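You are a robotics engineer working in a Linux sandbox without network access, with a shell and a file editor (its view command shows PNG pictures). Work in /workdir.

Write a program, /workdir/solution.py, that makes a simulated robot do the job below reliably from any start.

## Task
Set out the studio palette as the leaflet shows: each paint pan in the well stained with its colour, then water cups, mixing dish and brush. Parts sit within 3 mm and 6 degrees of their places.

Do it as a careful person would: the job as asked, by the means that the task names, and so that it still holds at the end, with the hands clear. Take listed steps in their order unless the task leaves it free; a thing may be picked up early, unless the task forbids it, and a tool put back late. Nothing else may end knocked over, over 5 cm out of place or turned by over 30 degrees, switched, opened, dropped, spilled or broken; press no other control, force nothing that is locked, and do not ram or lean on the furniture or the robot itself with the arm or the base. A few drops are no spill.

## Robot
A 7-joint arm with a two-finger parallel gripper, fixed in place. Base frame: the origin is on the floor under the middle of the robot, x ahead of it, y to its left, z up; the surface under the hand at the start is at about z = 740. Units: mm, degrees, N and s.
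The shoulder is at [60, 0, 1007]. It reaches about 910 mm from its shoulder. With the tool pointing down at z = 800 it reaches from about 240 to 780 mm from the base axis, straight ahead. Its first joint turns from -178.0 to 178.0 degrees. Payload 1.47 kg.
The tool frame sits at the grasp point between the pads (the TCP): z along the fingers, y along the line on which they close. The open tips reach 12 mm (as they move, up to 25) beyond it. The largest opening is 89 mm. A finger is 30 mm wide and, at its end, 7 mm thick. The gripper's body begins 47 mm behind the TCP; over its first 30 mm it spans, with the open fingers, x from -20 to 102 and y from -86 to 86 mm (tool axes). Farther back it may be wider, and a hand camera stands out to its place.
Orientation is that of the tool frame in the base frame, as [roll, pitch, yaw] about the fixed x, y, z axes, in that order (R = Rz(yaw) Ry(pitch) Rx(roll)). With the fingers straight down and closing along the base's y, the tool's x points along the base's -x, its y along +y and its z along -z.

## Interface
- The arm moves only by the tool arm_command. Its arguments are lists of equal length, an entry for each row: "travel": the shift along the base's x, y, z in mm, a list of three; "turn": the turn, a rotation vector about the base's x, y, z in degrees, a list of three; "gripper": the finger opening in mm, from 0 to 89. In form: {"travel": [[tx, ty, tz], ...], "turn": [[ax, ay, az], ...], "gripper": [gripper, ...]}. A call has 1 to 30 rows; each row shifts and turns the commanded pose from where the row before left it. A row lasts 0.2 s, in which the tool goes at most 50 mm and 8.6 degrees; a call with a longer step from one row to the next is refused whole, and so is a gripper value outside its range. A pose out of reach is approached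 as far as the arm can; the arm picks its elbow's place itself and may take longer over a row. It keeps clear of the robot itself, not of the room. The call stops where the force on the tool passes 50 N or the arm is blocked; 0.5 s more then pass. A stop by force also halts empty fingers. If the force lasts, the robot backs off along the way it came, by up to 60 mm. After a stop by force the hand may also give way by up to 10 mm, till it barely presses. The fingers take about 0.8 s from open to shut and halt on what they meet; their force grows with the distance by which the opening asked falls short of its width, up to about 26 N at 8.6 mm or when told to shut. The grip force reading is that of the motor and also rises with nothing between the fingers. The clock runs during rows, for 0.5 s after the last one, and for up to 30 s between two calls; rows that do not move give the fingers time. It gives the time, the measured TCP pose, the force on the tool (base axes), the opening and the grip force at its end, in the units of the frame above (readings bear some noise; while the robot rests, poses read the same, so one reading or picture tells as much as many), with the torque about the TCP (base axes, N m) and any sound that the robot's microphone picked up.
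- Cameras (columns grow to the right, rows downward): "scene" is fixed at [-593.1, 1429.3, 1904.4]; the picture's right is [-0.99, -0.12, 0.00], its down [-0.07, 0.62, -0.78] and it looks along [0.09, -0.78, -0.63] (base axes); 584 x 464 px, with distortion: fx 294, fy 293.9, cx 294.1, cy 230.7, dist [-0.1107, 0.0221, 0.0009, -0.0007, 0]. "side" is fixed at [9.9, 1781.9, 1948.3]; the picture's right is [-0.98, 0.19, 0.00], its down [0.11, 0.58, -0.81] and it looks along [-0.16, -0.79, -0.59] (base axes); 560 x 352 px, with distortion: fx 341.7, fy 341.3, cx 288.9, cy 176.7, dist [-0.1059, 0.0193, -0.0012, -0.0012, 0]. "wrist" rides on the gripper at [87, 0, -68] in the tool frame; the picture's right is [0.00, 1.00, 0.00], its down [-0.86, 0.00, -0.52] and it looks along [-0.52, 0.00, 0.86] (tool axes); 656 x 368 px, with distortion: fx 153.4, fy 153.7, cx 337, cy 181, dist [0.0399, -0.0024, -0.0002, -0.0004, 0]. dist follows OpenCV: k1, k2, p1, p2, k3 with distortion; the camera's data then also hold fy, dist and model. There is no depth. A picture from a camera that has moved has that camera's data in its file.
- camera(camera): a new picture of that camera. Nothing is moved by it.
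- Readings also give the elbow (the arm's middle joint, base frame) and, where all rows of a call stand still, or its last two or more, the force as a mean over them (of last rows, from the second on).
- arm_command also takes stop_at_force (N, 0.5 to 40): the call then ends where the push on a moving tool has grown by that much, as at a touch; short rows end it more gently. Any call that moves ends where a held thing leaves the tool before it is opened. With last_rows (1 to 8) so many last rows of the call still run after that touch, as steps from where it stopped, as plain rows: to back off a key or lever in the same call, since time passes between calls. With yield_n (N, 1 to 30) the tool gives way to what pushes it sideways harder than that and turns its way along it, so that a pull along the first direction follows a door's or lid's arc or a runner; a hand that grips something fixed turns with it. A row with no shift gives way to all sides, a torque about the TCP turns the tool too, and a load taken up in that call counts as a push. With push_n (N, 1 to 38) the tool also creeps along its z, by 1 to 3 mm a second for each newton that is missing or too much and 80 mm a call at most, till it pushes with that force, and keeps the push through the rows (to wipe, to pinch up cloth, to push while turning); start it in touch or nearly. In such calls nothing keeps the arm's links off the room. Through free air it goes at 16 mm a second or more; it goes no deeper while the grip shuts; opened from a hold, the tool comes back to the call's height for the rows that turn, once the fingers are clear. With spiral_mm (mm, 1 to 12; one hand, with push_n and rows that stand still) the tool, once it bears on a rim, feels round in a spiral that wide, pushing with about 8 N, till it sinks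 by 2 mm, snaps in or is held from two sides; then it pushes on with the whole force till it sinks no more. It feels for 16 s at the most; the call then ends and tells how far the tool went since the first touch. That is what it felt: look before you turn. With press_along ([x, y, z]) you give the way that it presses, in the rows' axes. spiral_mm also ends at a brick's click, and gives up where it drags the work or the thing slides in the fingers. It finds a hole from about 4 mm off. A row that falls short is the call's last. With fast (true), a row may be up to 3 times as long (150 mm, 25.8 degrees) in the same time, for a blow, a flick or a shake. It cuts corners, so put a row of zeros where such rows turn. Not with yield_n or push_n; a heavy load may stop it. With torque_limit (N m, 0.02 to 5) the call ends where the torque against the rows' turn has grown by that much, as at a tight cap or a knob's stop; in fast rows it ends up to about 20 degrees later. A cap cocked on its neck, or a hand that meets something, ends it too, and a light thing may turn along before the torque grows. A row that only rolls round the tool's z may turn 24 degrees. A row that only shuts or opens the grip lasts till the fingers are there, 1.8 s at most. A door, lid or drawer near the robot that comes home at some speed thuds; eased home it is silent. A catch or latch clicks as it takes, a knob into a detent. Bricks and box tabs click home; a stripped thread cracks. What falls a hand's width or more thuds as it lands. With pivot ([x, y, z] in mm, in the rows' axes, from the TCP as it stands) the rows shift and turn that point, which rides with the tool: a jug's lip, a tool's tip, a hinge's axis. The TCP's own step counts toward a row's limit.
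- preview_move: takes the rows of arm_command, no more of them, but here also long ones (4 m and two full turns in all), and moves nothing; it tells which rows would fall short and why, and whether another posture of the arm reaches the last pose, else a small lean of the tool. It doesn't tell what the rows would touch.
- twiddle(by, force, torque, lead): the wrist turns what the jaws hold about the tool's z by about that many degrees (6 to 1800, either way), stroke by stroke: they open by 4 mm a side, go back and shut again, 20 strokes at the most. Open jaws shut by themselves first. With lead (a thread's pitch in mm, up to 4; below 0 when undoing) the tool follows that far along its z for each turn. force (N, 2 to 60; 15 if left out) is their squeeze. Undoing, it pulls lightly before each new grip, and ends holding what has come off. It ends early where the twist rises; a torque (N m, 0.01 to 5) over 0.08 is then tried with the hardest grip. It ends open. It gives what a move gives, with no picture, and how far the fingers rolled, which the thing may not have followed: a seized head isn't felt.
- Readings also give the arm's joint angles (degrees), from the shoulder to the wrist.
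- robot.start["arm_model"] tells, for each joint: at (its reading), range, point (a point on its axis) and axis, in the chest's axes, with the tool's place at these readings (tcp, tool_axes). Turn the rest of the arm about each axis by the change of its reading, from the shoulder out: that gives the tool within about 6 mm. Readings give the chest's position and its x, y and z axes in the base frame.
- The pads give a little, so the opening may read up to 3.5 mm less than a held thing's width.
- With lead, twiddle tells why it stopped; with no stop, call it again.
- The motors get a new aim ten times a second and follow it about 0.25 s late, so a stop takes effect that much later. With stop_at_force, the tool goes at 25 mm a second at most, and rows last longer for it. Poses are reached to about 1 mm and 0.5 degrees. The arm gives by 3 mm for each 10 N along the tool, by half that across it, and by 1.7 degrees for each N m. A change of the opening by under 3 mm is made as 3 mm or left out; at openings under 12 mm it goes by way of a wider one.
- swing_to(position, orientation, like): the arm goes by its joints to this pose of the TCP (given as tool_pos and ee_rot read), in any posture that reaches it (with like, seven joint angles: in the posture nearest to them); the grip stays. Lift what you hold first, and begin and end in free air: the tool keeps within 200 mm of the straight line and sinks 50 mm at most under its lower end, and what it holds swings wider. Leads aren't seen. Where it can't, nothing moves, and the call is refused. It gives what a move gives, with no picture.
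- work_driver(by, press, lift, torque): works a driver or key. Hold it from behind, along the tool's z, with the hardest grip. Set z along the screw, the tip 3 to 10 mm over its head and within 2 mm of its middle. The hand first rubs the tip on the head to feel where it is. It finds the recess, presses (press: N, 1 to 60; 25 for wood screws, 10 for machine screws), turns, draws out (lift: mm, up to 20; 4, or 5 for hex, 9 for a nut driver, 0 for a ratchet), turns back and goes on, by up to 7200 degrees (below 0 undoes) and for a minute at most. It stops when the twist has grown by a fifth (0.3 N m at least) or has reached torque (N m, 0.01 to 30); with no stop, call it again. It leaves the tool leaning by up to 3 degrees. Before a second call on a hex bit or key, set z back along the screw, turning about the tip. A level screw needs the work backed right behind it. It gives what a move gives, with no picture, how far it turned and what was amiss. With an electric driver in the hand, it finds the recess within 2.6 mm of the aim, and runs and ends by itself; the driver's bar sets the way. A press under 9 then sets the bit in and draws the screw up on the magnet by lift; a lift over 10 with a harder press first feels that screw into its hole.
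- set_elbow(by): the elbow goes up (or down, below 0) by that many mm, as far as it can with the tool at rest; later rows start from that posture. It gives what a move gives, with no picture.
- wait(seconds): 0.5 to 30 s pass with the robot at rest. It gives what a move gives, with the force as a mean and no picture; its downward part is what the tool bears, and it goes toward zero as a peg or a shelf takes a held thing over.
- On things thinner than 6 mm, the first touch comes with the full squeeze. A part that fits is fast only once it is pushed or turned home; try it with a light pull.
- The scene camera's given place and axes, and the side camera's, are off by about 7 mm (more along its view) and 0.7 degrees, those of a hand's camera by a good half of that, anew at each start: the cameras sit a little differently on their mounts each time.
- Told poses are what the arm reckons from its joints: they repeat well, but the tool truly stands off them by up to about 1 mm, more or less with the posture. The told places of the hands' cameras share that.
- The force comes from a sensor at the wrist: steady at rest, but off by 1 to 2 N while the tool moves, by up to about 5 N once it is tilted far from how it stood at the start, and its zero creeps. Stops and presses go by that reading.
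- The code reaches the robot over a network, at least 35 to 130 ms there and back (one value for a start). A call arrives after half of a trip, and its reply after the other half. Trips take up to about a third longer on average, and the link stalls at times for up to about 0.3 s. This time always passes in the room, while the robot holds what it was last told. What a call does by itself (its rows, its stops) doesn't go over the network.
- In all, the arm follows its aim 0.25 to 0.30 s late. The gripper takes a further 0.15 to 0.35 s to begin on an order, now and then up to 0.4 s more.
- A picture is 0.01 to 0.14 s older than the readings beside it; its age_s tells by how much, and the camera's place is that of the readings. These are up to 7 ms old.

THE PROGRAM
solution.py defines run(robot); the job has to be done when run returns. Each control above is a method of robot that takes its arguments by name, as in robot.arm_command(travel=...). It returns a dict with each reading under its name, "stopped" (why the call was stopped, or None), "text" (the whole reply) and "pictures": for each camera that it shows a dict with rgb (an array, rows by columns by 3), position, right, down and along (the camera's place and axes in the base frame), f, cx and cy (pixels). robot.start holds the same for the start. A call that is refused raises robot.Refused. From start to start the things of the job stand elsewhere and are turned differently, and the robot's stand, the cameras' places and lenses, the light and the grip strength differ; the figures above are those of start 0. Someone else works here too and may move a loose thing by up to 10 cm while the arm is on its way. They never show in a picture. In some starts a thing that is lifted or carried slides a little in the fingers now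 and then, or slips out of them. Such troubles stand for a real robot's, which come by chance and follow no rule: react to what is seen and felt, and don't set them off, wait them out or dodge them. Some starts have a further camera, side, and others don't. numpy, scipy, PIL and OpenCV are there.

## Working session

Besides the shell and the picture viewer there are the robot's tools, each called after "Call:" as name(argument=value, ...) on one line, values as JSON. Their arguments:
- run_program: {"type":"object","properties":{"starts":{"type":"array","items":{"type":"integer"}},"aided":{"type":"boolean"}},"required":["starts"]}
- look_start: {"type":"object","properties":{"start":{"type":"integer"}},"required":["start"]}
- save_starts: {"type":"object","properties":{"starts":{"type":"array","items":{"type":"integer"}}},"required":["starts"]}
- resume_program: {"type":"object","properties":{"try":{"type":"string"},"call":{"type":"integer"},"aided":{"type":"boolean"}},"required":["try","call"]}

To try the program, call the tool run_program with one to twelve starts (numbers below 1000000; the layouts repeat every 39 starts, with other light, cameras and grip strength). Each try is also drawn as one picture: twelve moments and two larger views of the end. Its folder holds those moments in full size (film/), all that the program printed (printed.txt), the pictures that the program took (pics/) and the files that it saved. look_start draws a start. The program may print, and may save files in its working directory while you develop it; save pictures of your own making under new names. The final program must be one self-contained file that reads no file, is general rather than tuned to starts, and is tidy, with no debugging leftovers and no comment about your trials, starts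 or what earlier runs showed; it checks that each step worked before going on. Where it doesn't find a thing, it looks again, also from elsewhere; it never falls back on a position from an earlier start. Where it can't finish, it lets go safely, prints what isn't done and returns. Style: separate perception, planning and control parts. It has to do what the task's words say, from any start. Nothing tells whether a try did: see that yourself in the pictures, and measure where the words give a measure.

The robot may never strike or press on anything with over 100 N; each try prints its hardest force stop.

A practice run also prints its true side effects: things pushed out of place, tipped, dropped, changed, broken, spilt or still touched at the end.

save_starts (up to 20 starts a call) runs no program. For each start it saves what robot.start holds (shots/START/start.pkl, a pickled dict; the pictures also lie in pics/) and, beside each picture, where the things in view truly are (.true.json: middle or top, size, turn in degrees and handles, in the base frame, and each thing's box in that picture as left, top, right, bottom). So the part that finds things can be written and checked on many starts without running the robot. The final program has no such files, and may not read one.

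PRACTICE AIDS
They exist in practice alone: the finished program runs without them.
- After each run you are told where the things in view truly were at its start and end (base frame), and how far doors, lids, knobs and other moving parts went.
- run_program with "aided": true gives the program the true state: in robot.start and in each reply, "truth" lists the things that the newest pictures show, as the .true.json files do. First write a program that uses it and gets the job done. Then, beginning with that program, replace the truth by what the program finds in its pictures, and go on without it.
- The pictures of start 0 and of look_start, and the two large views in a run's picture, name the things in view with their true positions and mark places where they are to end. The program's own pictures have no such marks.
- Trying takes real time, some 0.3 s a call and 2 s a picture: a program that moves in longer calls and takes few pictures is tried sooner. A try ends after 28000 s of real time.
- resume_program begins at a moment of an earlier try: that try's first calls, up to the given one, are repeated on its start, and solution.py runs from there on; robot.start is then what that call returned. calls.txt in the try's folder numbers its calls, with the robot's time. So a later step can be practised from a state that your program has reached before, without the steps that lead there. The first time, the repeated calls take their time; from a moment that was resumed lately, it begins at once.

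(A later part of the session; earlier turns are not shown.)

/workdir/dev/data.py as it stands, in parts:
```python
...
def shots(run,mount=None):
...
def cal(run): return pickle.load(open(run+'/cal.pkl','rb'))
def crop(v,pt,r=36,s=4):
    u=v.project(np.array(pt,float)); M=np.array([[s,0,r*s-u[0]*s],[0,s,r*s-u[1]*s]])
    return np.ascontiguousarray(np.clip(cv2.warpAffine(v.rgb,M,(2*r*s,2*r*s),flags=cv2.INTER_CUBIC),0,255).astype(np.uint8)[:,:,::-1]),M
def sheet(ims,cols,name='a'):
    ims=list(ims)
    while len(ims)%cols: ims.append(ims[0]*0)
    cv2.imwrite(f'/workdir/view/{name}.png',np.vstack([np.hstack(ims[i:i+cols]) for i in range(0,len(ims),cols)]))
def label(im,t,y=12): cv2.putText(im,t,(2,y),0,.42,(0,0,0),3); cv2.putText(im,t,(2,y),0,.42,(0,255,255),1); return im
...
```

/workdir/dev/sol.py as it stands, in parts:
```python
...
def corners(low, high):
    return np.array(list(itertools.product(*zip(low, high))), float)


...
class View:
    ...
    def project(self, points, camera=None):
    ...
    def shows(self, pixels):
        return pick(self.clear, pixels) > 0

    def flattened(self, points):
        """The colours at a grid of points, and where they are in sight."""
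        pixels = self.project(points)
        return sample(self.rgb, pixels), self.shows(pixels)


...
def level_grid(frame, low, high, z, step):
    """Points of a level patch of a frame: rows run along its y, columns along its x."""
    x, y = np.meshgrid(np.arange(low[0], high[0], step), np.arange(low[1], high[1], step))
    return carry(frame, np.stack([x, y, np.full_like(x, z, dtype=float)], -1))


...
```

```bash
cd /workdir && cat src/40_kinematics.py src/60_arm.py
```

```text
# =============================================================================
# Planning: postures and paths
# =============================================================================


class Kinematics:
    """The arm's chain, from the model that the robot gives at the start."""

    def __init__(self, start):
        model = start["arm_model"]
        chest = pose(start["chest position"], np.array(start["chest axes"], float).T)
        self.zero = np.array(model["at"], float)
        self.limits = np.array(model["range"], float)
        self.points = carry(chest, model["point"])
        self.axes = unit(np.array(model["axis"], float) @ chest[:3, :3].T)
        self.tool = pose(carry(chest, model["tcp"]), reading_pose(start)[:3, :3])
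        self.shoulder = self.points[1]

    def forward(self, joints):
        """The tool's pose and how it changes with each joint (per degree)."""
        chain, points, axes = np.eye(4), [], []
        for point, axis, angle in zip(self.points, self.axes, joints - self.zero):
            points.append(chain[:3, :3] @ point + chain[:3, 3])
            axes.append(chain[:3, :3] @ axis)
            rotation = turn(axis * angle)
            chain = chain @ pose(point - rotation @ point, rotation)
        tool, axes = chain @ self.tool, np.array(axes)
        return tool, np.vstack([np.radians(np.cross(axes, tool[:3, 3] - points)).T / 5, axes.T])

    def azimuth(self, point):
        return bearing(point - self.shoulder)

    def spin(self, tool):
        """How far the camera's side is turned from pointing away from the robot."""
        outward = self.azimuth(tool[:3, 3])
        upright = Rotation.align_vectors([-Z], [tool[:3, 2]])[0].as_matrix()
        return wrap(bearing(upright @ tool[:3, 0]) - outward)

    def posture(self, tool):
        """Elbow-up joint angles for a tool pose, well inside all limits, or None."""
        wrist = tool[:3, 3] - 247 * tool[:3, 2]
        if not 130 < np.linalg.norm((wrist - self.shoulder)[:2]) < 730:
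            return None
        joints = np.array([self.azimuth(wrist), 15, 0, 100, 0, 60, -self.spin(tool)], float)
        for _ in range(40):
            now, slope = self.forward(joints)
            error = np.r_[(tool[:3, 3] - now[:3, 3]) / 5,
                          np.degrees(cv2.Rodrigues(tool[:3, :3] @ now[:3, :3].T)[0].ravel())]
            if np.abs(error).max() < 0.1:
                joints[6] = wrap(joints[6])
                inside = (joints > self.limits[:, 0] + 10) & (joints < self.limits[:, 1] - 10)
                return joints if inside.all() and joints[3] > 38 else None
            slope[:, 2] = 0
            change = slope.T @ np.linalg.solve(slope @ slope.T + 0.002 * np.eye(6), error)
            joints = joints + change * min(1.0, 25 / np.abs(change).max())
        return None

    def is_cramped(self, joints):
        room = np.minimum(joints - self.limits[:, 0], self.limits[:, 1] - joints)
        return bool((room < (35, 15, 35, 5, 25, 15, 8)).any())

    def glide(self, start, end, joints):
        """Poses along a straight way, the wrist rolling the way that its joint allows."""
        first = -joints[6] + wrap(self.spin(start) + joints[6])
        roll = first - self.spin(end)
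        unrolled = end[:3, :3] @ turn(-Z * roll)
        swing = turn_vector(unrolled @ start[:3, :3].T)
        shift = end[:3, 3] - start[:3, 3]
        total = swing + roll * start[:3, 2]
        count = int(max(np.linalg.norm(shift) / 44, np.linalg.norm(total) / 7.5)) + 1
        return [pose(start[:3, 3] + shift * s, turn(swing * s) @ start[:3, :3] @ turn(Z * roll * s))
                for s in np.arange(1, count + 1) / count]


def reading_pose(reading):
    return pose(reading["tool_pos"],
                Rotation.from_euler("xyz", reading["ee_rot"], degrees=True).as_matrix())


def between(start, end, step=44.0):
    """Poses along the straight way between two nearby poses."""
    shift, swing = end[:3, 3] - start[:3, 3], turn_vector(end[:3, :3] @ start[:3, :3].T)
    count = int(max(np.linalg.norm(shift) / step, np.linalg.norm(swing) / 7.5)) + 1
    return [pose(start[:3, 3] + shift * s, turn(swing * s) @ start[:3, :3])
            for s in np.arange(1, count + 1) / count]


def hand_boxes(opening):
    """Boxes round the hand: both fingers, the body, the camera and the wrist."""
    half, tip = opening / 2, tip_reach(opening)
    return [((-15, half, tip - 40), (15, half + 9, tip)),
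            ((-15, -half - 9, tip - 40), (15, -half, tip)),
            ((-20, -half - 24, -47), (20, half + 24, tip - 38)),
            ((-22, -half - 42, -77), (22, half + 42, -47)),
            ((20, -48, -90), (102, 48, -47)),
            ((-42, -62, -150), (42, 62, -77)),
            ((-52, -52, -290), (52, 52, -150))]


def lowest_point(tool, opening):
    """The height of the hand's lowest point."""
    return min(carry(tool, corners(*box))[:, 2].min() for box in hand_boxes(opening))


def viewpoint(target, distance, heading, lean, floor):
    """The tool's pose from which the camera faces a point, the hand above a floor."""
    axes = hand_axes(heading, lean)
    sight = axes @ CAMERA_AXIS
    tool = pose(target - sight * distance - axes @ CAMERA_PLACE, axes)
    short = max(0.0, floor - lowest_point(tool, OPEN))
    return shifted(tool, sight * short / sight[2])


# =============================================================================
# Control
# =============================================================================


class Trouble(Exception):
    """A step did not work out; the job may try it again another way."""


class Arm:
    """Moves the tool and keeps track of where it is told to be and where it is."""

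    def __init__(self, robot):
        self.robot = robot
        self.kinematics = Kinematics(robot.start)
        self.mount = Mount()
        self.grip = OPEN
        self._note(robot.start)
        self.aim = self.tool

    def _note(self, reading):
        self.tool = reading_pose(reading)
        self.opening = float(reading["width"])
        self.joints = np.array(reading["joint angles"], float)
        self.force = np.array(reading["contact_force"], float)

    def _rows(self, poses):
        steps = list(zip([self.aim] + poses, poses))
        return {"travel": [(b[:3, 3] - a[:3, 3]).tolist() for a, b in steps],
                "turn": [turn_vector(b[:3, :3] @ a[:3, :3].T).tolist() for a, b in steps],
                "gripper": [float(self.grip)] * len(poses)}

    def follow(self, poses, **options):
        """Runs through the poses; tells whether the last one was reached."""
        for first in range(0, len(poses), 30):
            part = poses[first:first + 30]
            reading = self.robot.arm_command(**self._rows(part), **options)
            self._note(reading)
            off = difference(part[-1], self.tool)
            if reading["stopped"] or np.linalg.norm(off[:3]) > 5 or np.linalg.norm(off[3:]) > 3:
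                self.aim = self.tool
                return False
            self.aim = part[-1]
        return True

    def can_follow(self, poses):
        stride = len(poses) // 29 + 1
        poses = poses[::-1][::stride][::-1]
        try:
            return "would fall short" not in self.robot.preview_move(**self._rows(poses))["text"]
        except self.robot.Refused:
            return False

    def move(self, target, step=44.0, **options):
        return self.follow(between(self.aim, target, step), **options)

        self.grip = float(np.clip(opening, 0, OPEN))
        self.follow([self.aim])

    def swing(self, target):
        """Goes by the joints into the elbow-up posture of a pose."""
        joints = self.kinematics.posture(target)
        if joints is None:
            return False
        angles = Rotation.from_matrix(target[:3, :3]).as_euler("xyz", degrees=True)
        try:
            reading = self.robot.swing_to(position=target[:3, 3].tolist(),
                                          orientation=angles.tolist(), like=joints.tolist())
        except self.robot.Refused:
            return False
        self._note(reading)
        there = np.linalg.norm(self.tool[:3, 3] - target[:3, 3]) < 3
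        self.aim = target if there else self.tool
        return bool(there)

    def _raised(self, tool, floor):
        return shifted(tool, Z * max(0.0, floor - lowest_point(tool, self.opening)))

    def route(self, start, target, floor):
        """Poses that lead up, across and down to a target, the hand above a floor on the way."""
        first, last = self._raised(start, floor), self._raised(target, floor)
        across = [self._raised(t, floor) for t in self.kinematics.glide(first, last, self.joints)]
        poses = [start]
        for waypoint in [first] + across + [target]:
            if np.abs(difference(poses[-1], waypoint)).max() > 0.05:
                poses += between(poses[-1], waypoint, 48.0)
        return poses[1:] or [target]

    def travel(self, target, floor, hub, then=()):
        """Goes to a target from which the further poses are in reach.

        Where the straight way would cramp the arm, it first changes posture over the hub.
        """
        poses = self.route(self.aim, target, floor)
        if not self.kinematics.is_cramped(self.joints) and self.can_follow(poses + list(then)):
            if self.follow(poses) and not self.kinematics.is_cramped(self.joints):
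                return True
        for share in (0.5, 0.8, 0.0):
            spot = hub + (target[:3, 3] - hub) * (share, share, 0)
            twist = self.kinematics.azimuth(spot) - self.kinematics.azimuth(target[:3, 3])
            over = self._raised(pose(spot, turn(Z * twist) @ target[:3, :3]), floor + 55)
            if self.kinematics.posture(over) is None:
                continue
            self.move(self._raised(self.aim, floor + 55))
            if self.swing(over):
                poses = self.route(self.aim, target, floor)
                if self.can_follow(poses + list(then)):
                    return self.follow(poses)
        return False

    def look(self):
        picture = self.robot.camera(camera="wrist")["pictures"]["wrist"]
        return View(picture, self.tool, self.opening, self.mount)
```

```bash
cd /workdir && cat dev/log.py dev/gather.py dev/data.py
```

```text
class _Logged:
    def __init__(s, robot):
        import time
        s._r = robot; s.start = robot.start; s.Refused = robot.Refused; s.last = robot.start
        s.n = 0; s.shots = []; s.truth = robot.start.get('truth'); s.f = open('log.txt', 'w'); s.t0 = time.time(); s.tag = ''

    def note(s, *a):
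        print(*a, file=s.f, flush=True)

    def __getattr__(s, name):
        import time, pickle
        def call(**k):
            s.n += 1
            opts = {a: b for a, b in k.items() if a not in ('travel', 'turn', 'gripper', 'position', 'orientation', 'like')}
            try:
                r = getattr(s._r, name)(**k)
            except s.Refused as e:
                s.note('  #%d' % s.n, name, 'REFUSED', e); raise
            if r.get('truth'): s.truth = r['truth']
            if name == 'camera':
                d = dict(r['pictures'][k['camera']]); d.update(tool_pos=s.last['tool_pos'], ee_rot=s.last['ee_rot'], width=s.last['width'], truth=r.get('truth'), tag=s.tag, call=s.n)
                d['rgb'] = cv2.imencode('.png', d['rgb'])[1]
                with open('shots.pkl', 'ab') as f: pickle.dump(d, f)
                s.note('  #%d shot %d %s' % (s.n, len(s.shots), s.tag)); s.shots.append(1)
            elif name == 'preview_move':
                if 'short' in r['text']: s.note('  #%d' % s.n, r['text'][:200])
            else:
                s.last = r
                extra = [l for l in r['text'].split('\n') if l.split(':')[0] not in ('time', 'tool_pos', 'ee_rot', 'contact_force', 'wrist_torque', 'width', 'gripper_force', 'joint angles', 'elbow', 'chest position', 'chest axes') and not l.startswith('joints allow')]
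                s.note('  #%d %.0fs' % (s.n, time.time() - s.t0), name[:5], len(k.get('travel', [])), opts or '', r['tool_pos'], r['ee_rot'], 'F', r['contact_force'], 'w', r['width'], r['gripper_force'], 'q', [round(a) for a in r['joint angles']], ' '.join(extra)[:260])
            return r
        return call


def run(robot):
    import pickle
    robot=_Logged(robot); arm=Arm(robot); K=arm.kinematics
    v=View(robot.start['pictures']['wrist'],arm.tool,arm.opening,arm.mount)
    P,sc=spot_palette(v); P,q=calibrate([v],P,arm.mount); views=[v]
    def look(pt,dist,h,leans,tag):
        floor=P[2,3]+35; hub=P[:3,3]+Z*100
        for dh in (0,30,-30,60,-60):
          for l in leans:
            T=viewpoint(np.array(pt,float),dist,K.azimuth(pt)+h+dh,l,floor)
            if K.posture(T) is not None and arm.travel(T,floor,hub):
                robot.tag=tag; return arm.look()
        robot.note('NO VIEW',tag)
    for dist,h,l in [(230,0,20),(190,60,35),(170,110,0),(190,-50,30),(160,-110,-5)]:
        views.append(look(P[:3,3],dist,h,(l,10,0),'cal'))
        P,q=calibrate(views,P,arm.mount); robot.note(np.round(P[:3,3],1),round(bearing(P[:3,0]),2),round(q,2),np.round(arm.mount.error,2))
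    back=bearing(P[:3,1])
    for i,(x,y) in enumerate([(-170,-130),(-350,-130),(-350,0),(-330,140),(-170,150),(0,160),(170,160),(340,140),(370,0),(210,0),(350,-140),(180,-140),(0,-150)]):
        pt=carry(P,(x,y,-5)); look(pt,190,wrap(back-K.azimuth(pt))*.5,(15,25,5,35,-5,-15),'survey')
    th={}
    for t in robot.start['truth']+robot.truth: th[(t['name'],round(t['centre'][0]/8),round(t['centre'][1]/8))]=t
    sel=[t for t in th.values() if t['tilt']>2 or t['name'].split()[0] in('small','white')]
    sel.sort(key=lambda t:-K.azimuth(np.array(t['centre'])))
    done=[]
    for i,t in enumerate(sel):
        c=np.array(t['centre'])
        if any(np.linalg.norm(c-d)<60 for d in done) and t['tilt']<40: continue
        done.append(c)
        for h in (-50,50)[::1 if len(done)%2 else -1]: look(c,140,h,(5,15,25,35,-5),t['name'])
    if abs(back)<10 and P[1,3]<50:
        for y in (0,-80):
            T=pose(carry(P,(y+100,170,130)),hand_axes(back,60))
            if K.posture(T) is not None and arm.travel(T,P[2,3]+35,P[:3,3]+Z*100): robot.tag='leaf'; arm.look()
    pickle.dump(dict(P=P,err=arm.mount.error,truth=list(th.values())),open('cal.pkl','wb'))
from sol import *
import sol, pickle, glob, time
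np.set_printoptions(suppress=True,linewidth=200)
def shots(run,mount=None):
    if mount is None:
        mount=Mount(); mount.error=pickle.load(open(run+'/cal.pkl','rb'))['err']
    out=[]
    with open(run+'/shots.pkl','rb') as f:
        while True:
            try: d=pickle.load(f)
            except EOFError: break
            d['rgb']=cv2.imdecode(d['rgb'],1)
            v=View(d,reading_pose(d),d['width'],mount); v.tag=d['tag']; v.truth=d['truth']; v.call=d['call']; out.append(v)
    return out
def cal(run): return pickle.load(open(run+'/cal.pkl','rb'))
def crop(v,pt,r=36,s=4):
    u=v.project(np.array(pt,float)); M=np.array([[s,0,r*s-u[0]*s],[0,s,r*s-u[1]*s]])
    return np.ascontiguousarray(np.clip(cv2.warpAffine(v.rgb,M,(2*r*s,2*r*s),flags=cv2.INTER_CUBIC),0,255).astype(np.uint8)[:,:,::-1]),M
def sheet(ims,cols,name='a'):
    ims=list(ims)
    while len(ims)%cols: ims.append(ims[0]*0)
    cv2.imwrite(f'/workdir/view/{name}.png',np.vstack([np.hstack(ims[i:i+cols]) for i in range(0,len(ims),cols)]))
def label(im,t,y=12): cv2.putText(im,t,(2,y),0,.42,(0,0,0),3); cv2.putText(im,t,(2,y),0,.42,(0,255,255),1); return im
def ray(v,u):
    K=np.array([[v.focal[0],0,v.middle[0]],[0,v.focal[1],v.middle[1]],[0,0,1]])
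    x=cv2.undistortPointsIter(np.array([[u]],float),K,np.array(v.distortion,float),None,None,(3,50,1e-6))[0,0]
    return unit(v.camera[:3,:3]@np.r_[x,1])
def uncrop(M,p): return (np.array(p,float)-M[:,2])/M[0,0]
def onz(v,u,z): d=ray(v,u); return v.eye+d*(z-v.eye[2])/d[2]
def tri(obs):
    A=np.zeros((3,3));b=np.zeros(3)
    for v,u in obs: d=ray(v,u); Q=np.eye(3)-np.outer(d,d); A+=Q; b+=Q@v.eye
    return np.linalg.solve(A,b)
```

```bash
cd /workdir/dev && cat > t2.py <<'E'
from data import *
import sys
run='/workdir/runs/'+sys.argv[1]
V=shots(run); print([(i,v.tag) for i,v in enumerate(V)])
ims=[]
for i in map(int,sys.argv[2:]):
    v=V[i]; im=np.clip(v.rgb,0,255).astype(np.uint8)[:,:,::-1].copy()
    cs,_=cv2.findContours(v.clear,cv2.RETR_LIST,cv2.CHAIN_APPROX_NONE); cv2.drawContours(im,cs,-1,(0,0,255),1)
    ims.append(label(im,str(i)+v.tag))
sheet(ims,2)
E
python3 t2.py 007_start19 1 6 9 10 12 -2
```

```text
[(0, 'cal'), (1, 'cal'), (2, 'cal'), (3, 'cal'), (4, 'cal'), (5, 'survey'), (6, 'survey'), (7, 'survey'), (8, 'survey'), (9, 'survey'), (10, 'survey'), (11, 'survey'), (12, 'survey'), (13, 'survey'), (14, 'survey'), (15, 'survey'), (16, 'survey'), (17, 'survey'), (18, 'pink paint pan'), (19, 'pink paint pan'), (20, 'yellow paint pan'), (21, 'yellow paint pan'), (22, 'small water cup'), (23, 'small water cup'), (24, 'white paint pan'), (25, 'white paint pan'), (26, 'grey paint pan'), (27, 'grey paint pan'), (28, 'leaf'), (29, 'leaf')]
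```

View /workdir/view/a.png

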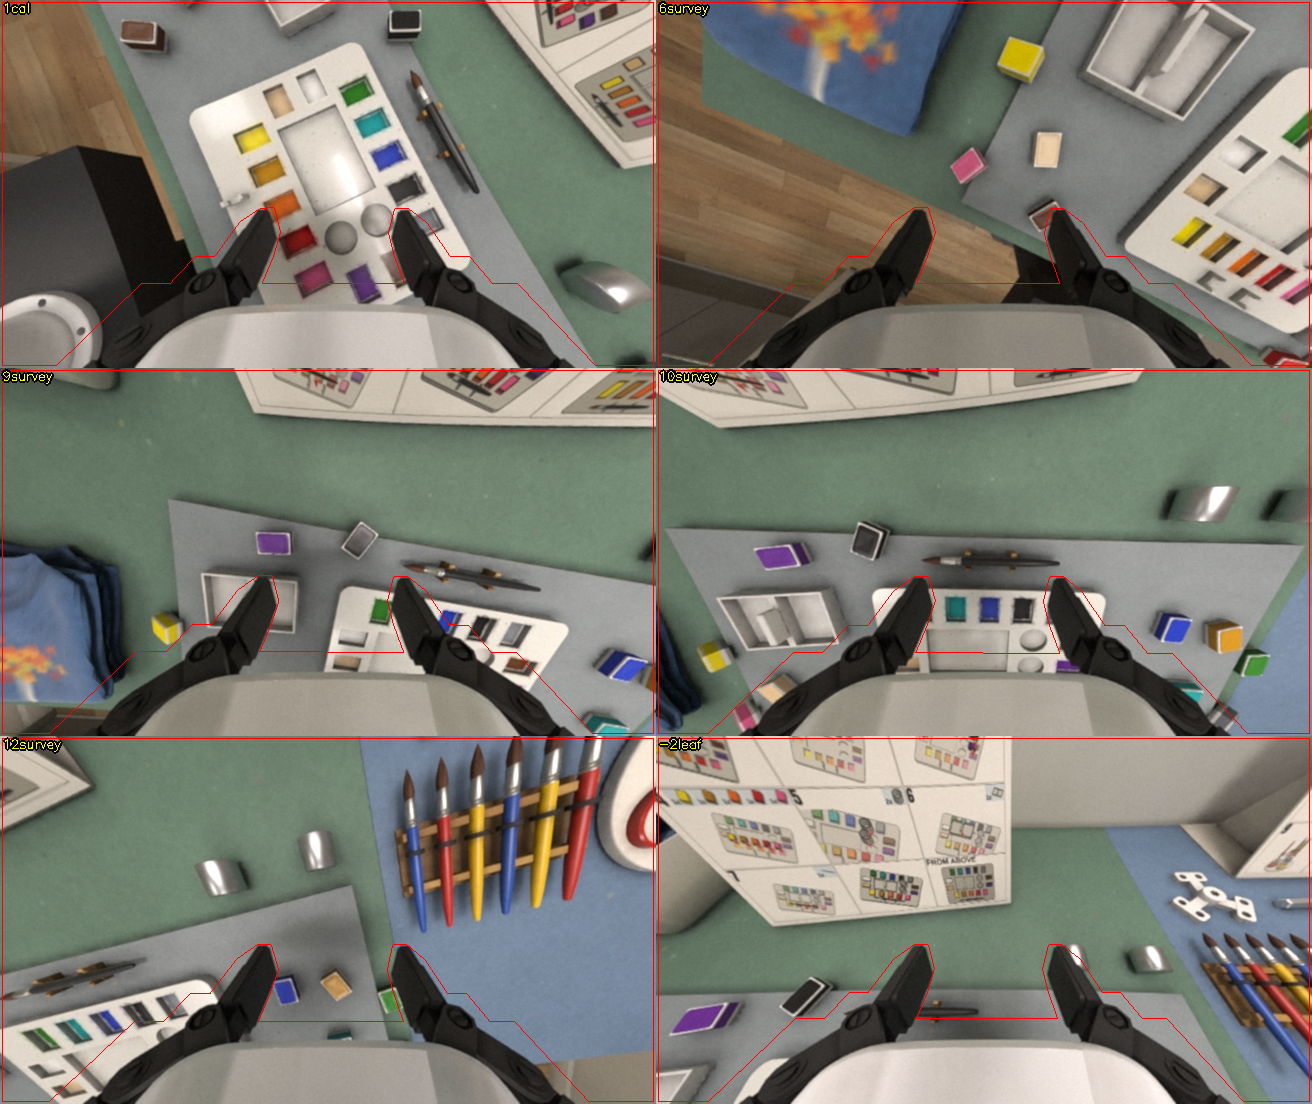

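```bash
cd /workdir/dev && ls ../runs/004_start0 && cat > t3.py <<'E'
from data import *
ims=[]
for run in ('007_start19','007_start22'):
    V=shots('/workdir/runs/'+run)
    for v in V:
        if v.tag=='leaf':
            im=np.clip(v.rgb,0,255).astype(np.uint8)[:,:,::-1]
            ims.append(cv2.resize(im[60:210,150:480],None,fx=2,fy=2,interpolation=cv2.INTER_CUBIC))
sheet(ims,2)
E
python3 t3.py; cat ../shots/0/*.true.json 2>/dev/null | head -c 1500; ls ../shots/0 ../shots/0/pics
```

```text
brush.pkl
calls.txt
cups.pkl
dish.pkl
film
film.png
leaf.pkl
leaf2.pkl
leaf3.pkl
leaf4.pkl
over.pkl
pal.pkl
pal2.pkl
pics
printed.txt
solution.py
../shots/0:
pics
start.pkl

../shots/0/pics:
000_scene.json
000_scene.png
000_scene.true.json
000_side.json
000_side.png
000_side.true.json
000_wrist.json
000_wrist.png
000_wrist.true.json
```

View /workdir/view/a.png

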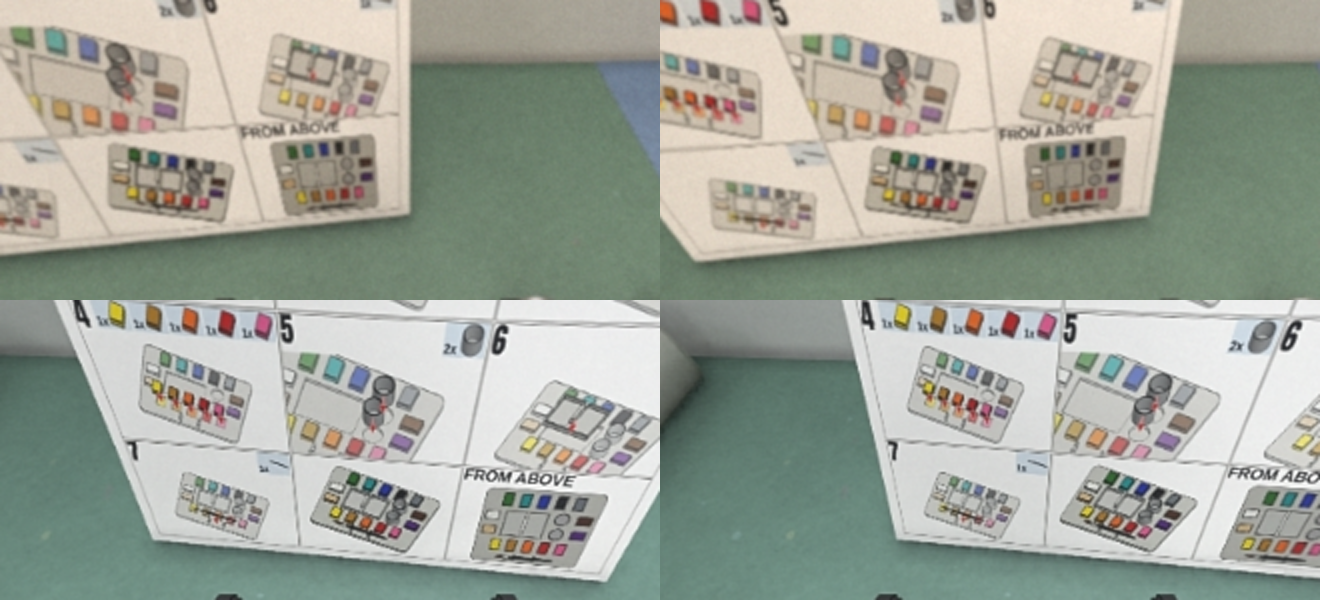

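View /workdir/start0/pics/000_wrist.png

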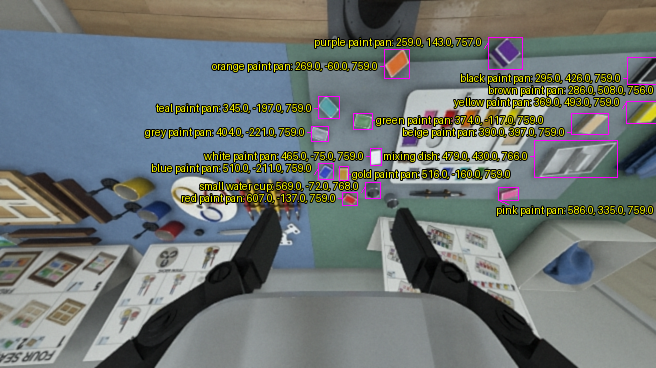

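```bash
cd /workdir/dev && cat > t3.py <<'E'
from data import *
V=[v for v in shots('/workdir/runs/007_start22') if v.tag=='leaf']
v=V[0]
im=np.clip(v.rgb,0,255).astype(np.uint8)[:,:,::-1]
c=im[135:205,378:462]
big=cv2.resize(c,None,fx=10,fy=10,interpolation=cv2.INTER_CUBIC)
sheet([big],1)
E
python3 t3.py
```

```text
(no output)
```

View /workdir/view/a.png

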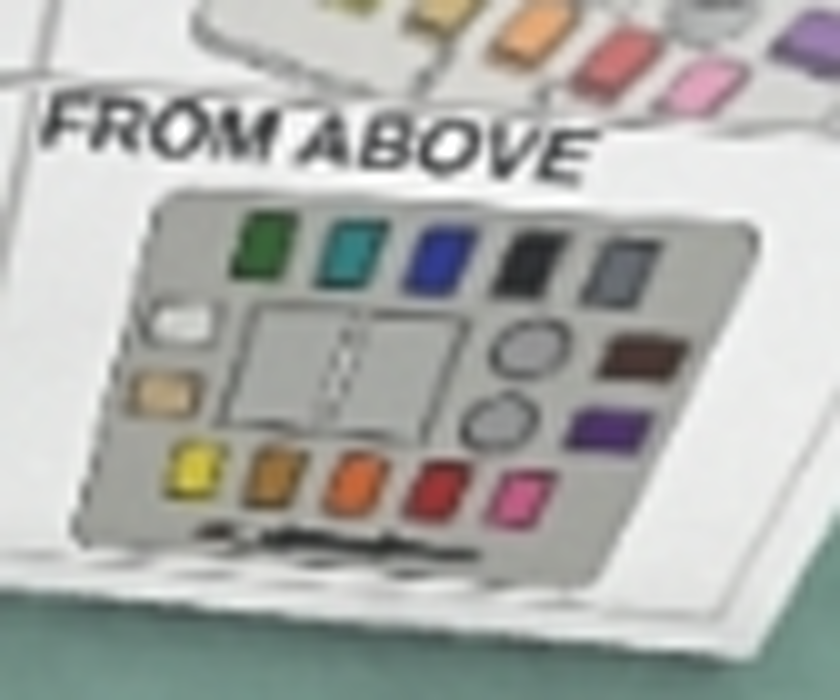

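```bash
cd /workdir/dev && python3 -c "
import cv2,numpy as np
a=np.array([(264,245),(352,253),(441,261),(531,266),(622,274),(195,470),(274,477),(356,485),(438,492),(521,499),(643,358),(609,430),(164,395)],float)
b=np.array([(x,72) for x in (-92,-46,0,46,92)]+[(x,-72) for x in (-92,-46,0,46,92)]+[(122,23),(122,-23),(-122,-23)],float)
H,_=cv2.findHomography(a,b)
print(cv2.perspectiveTransform(np.array([[(193,533),(484,555),(232,535),(262,540),(290,542),(388,547)]],float),H).round(1))
"; cat ../shots/0/pics/000_wrist.true.json | head -c 900; ls ../runs/007_start19; cat ../runs/007_start19/printed.txt | head -30
```

```text
[[[ -81.8 -115.8]
  [  85.8 -112.9]
  [ -59.2 -114.7]
  [ -41.2 -116.4]
  [ -25.  -116. ]
  [  31.  -113.3]]]
{"time_s": 0.0, "things": [{"name": "green paint pan", "centre": [374.0, -117.0, 759.0], "size": [26.0, 38.0, 16.0], "yaw": -11.0, "tilt": 0, "foot_top_z": [751.0, 767.0], "box": [353, 113, 372, 129]}, {"name": "teal paint pan", "centre": [345.0, -197.0, 759.0], "size": [26.0, 38.0, 16.0], "yaw": 137.0, "tilt": 0, "foot_top_z": [751.0, 767.0], "box": [318, 96, 339, 118]}, {"name": "blue paint pan", "centre": [510.0, -211.0, 759.0], "size": [26.0, 38.0, 16.0], "yaw": -123.0, "tilt": 0, "foot_top_z": [751.0, 767.0], "box": [318, 163, 333, 179]}, {"name": "black paint pan", "centre": [295.0, 426.0, 759.0], "size": [26.0, 38.0, 16.0], "yaw": 88.0, "tilt": 0, "foot_top_z": [751.0, 767.0], "box": [627, 57, 677, 84]}, {"name": "grey paint pan", "centre": [404.0, -221.0, 759.0], "size": [26.0, 38.0, 16.0], "yaw": -17.0, "tilt": 0, "foot_top_z": [751.0, 767.0], "box": [311, 126, 328, 141]}, {"namcal.pkl
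calls.txt
film
film.png
log.txt
pics
printed.txt
shots.pkl
solution.py
```

```bash
cd /workdir/dev && cat > t4.py <<'E'
from data import *
import sys
ims=[]
for r in sys.argv[1:]:
    run='/workdir/runs/'+r
    V=shots(run); C=cal(run)
    seen=[]
    for t in C['truth']:
        if not (t['tilt']>45 or t['name'].split()[0] in('small','white')): continue
        c=np.array(t['centre'])
        if any(np.linalg.norm(c-d)<10 for d in seen): continue
        seen.append(c)
        vs=[v for v in V if v.shows(v.project(c+corners((-15,-15,0),(15,15,10)))).all()]
        vs.sort(key=lambda v:np.linalg.norm(v.eye-c))
        for v in (vs+vs+vs+vs)[:4]:
            ims.append(label(crop(v,c,27,3)[0],'%s %s %d %d'%(r[9:],t['name'][:5],t['tilt'],np.linalg.norm(v.eye-c))))
sheet(ims,8)
E
python3 t4.py 007_start22 007_start15 007_start9 007_start23
```

```text
(no output)
```

View /workdir/view/a.png

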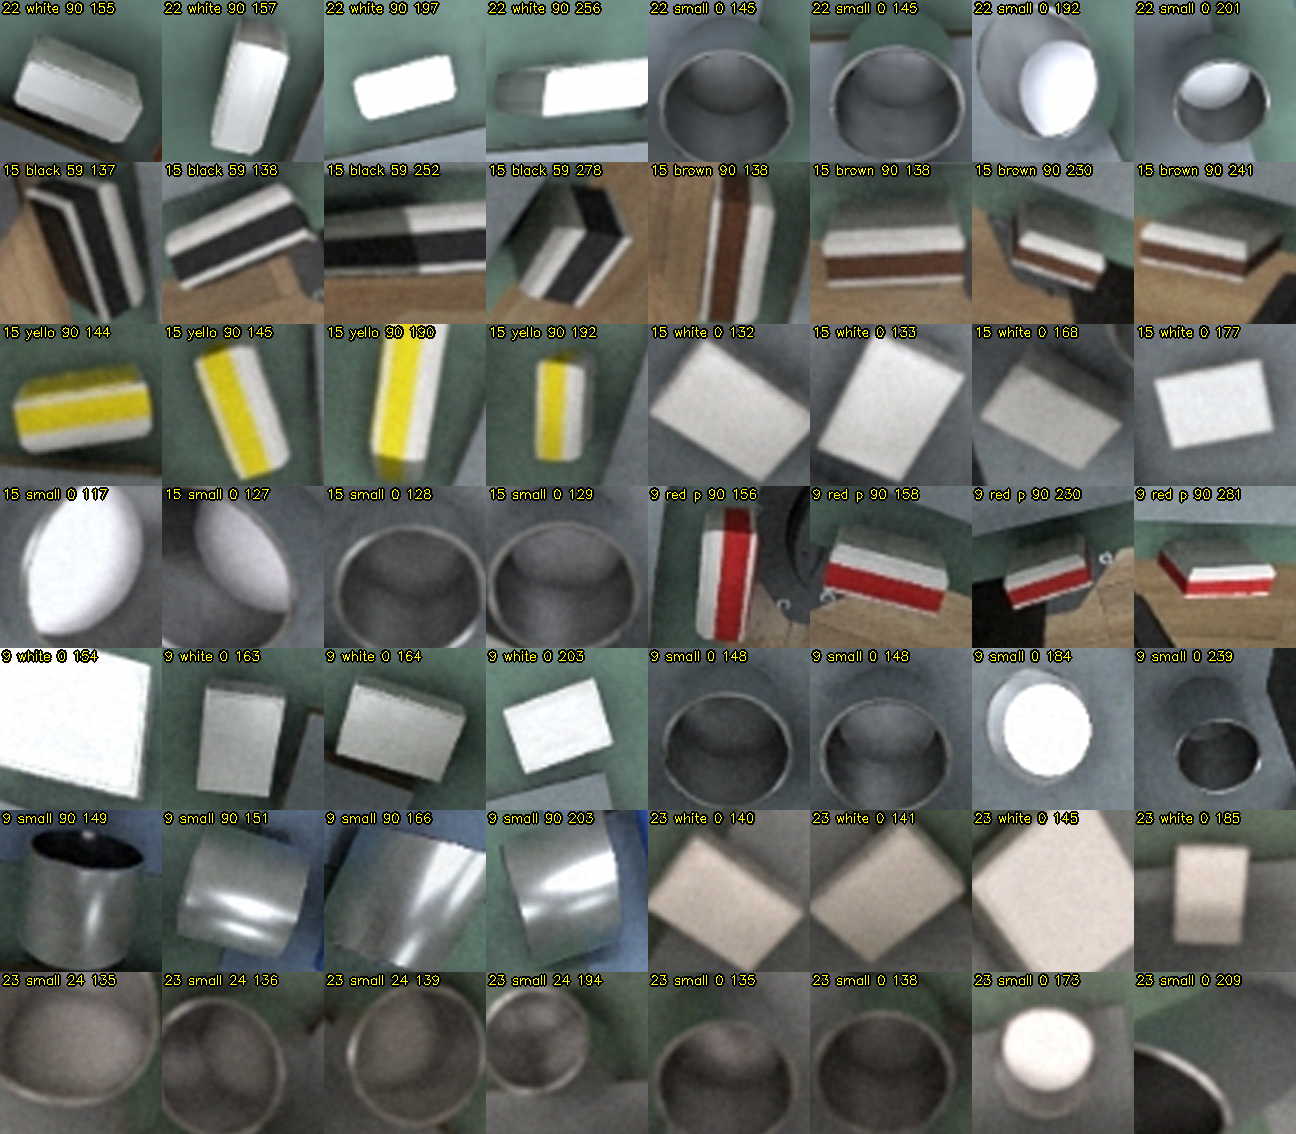

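```bash
cd /workdir/dev && cat > t5.py <<'E'
from data import *
import sys
def mosaic(V,P,z,step=2.0):
    g=level_grid(P,(-560,-300),(560,400),z,step)
    cols=[];ws=[]
    for v in V:
        c,ok=v.flattened(g)
        d=v.eye-g; dist=np.linalg.norm(d,axis=-1)
        w=ok*(d[...,2]/dist/dist)
        cols.append(c); ws.append(w)
    cols=np.array(cols); ws=np.array(ws)
    idx=np.argsort(-ws,0)[:3]
    c=np.take_along_axis(cols,idx[...,None],0); w=np.take_along_axis(ws,idx,0)
    c=np.where((w>0)[...,None],c,c[:1])
    return np.median(c,0)*(w[0]>0)[...,None]
ims=[]
for r in sys.argv[1:]:
    run='/workdir/runs/'+r
    V=shots(run)[:18]; C=cal(run)
    m=mosaic(V,C['P'],-14,2.5)
    ims.append(label(np.ascontiguousarray(m[::-1,:,::-1].astype(np.uint8)),r))
sheet(ims,3)
E
python3 t5.py 007_start{8,9,15,16,19,22,23,32,37}
```

```text
(no output)
```

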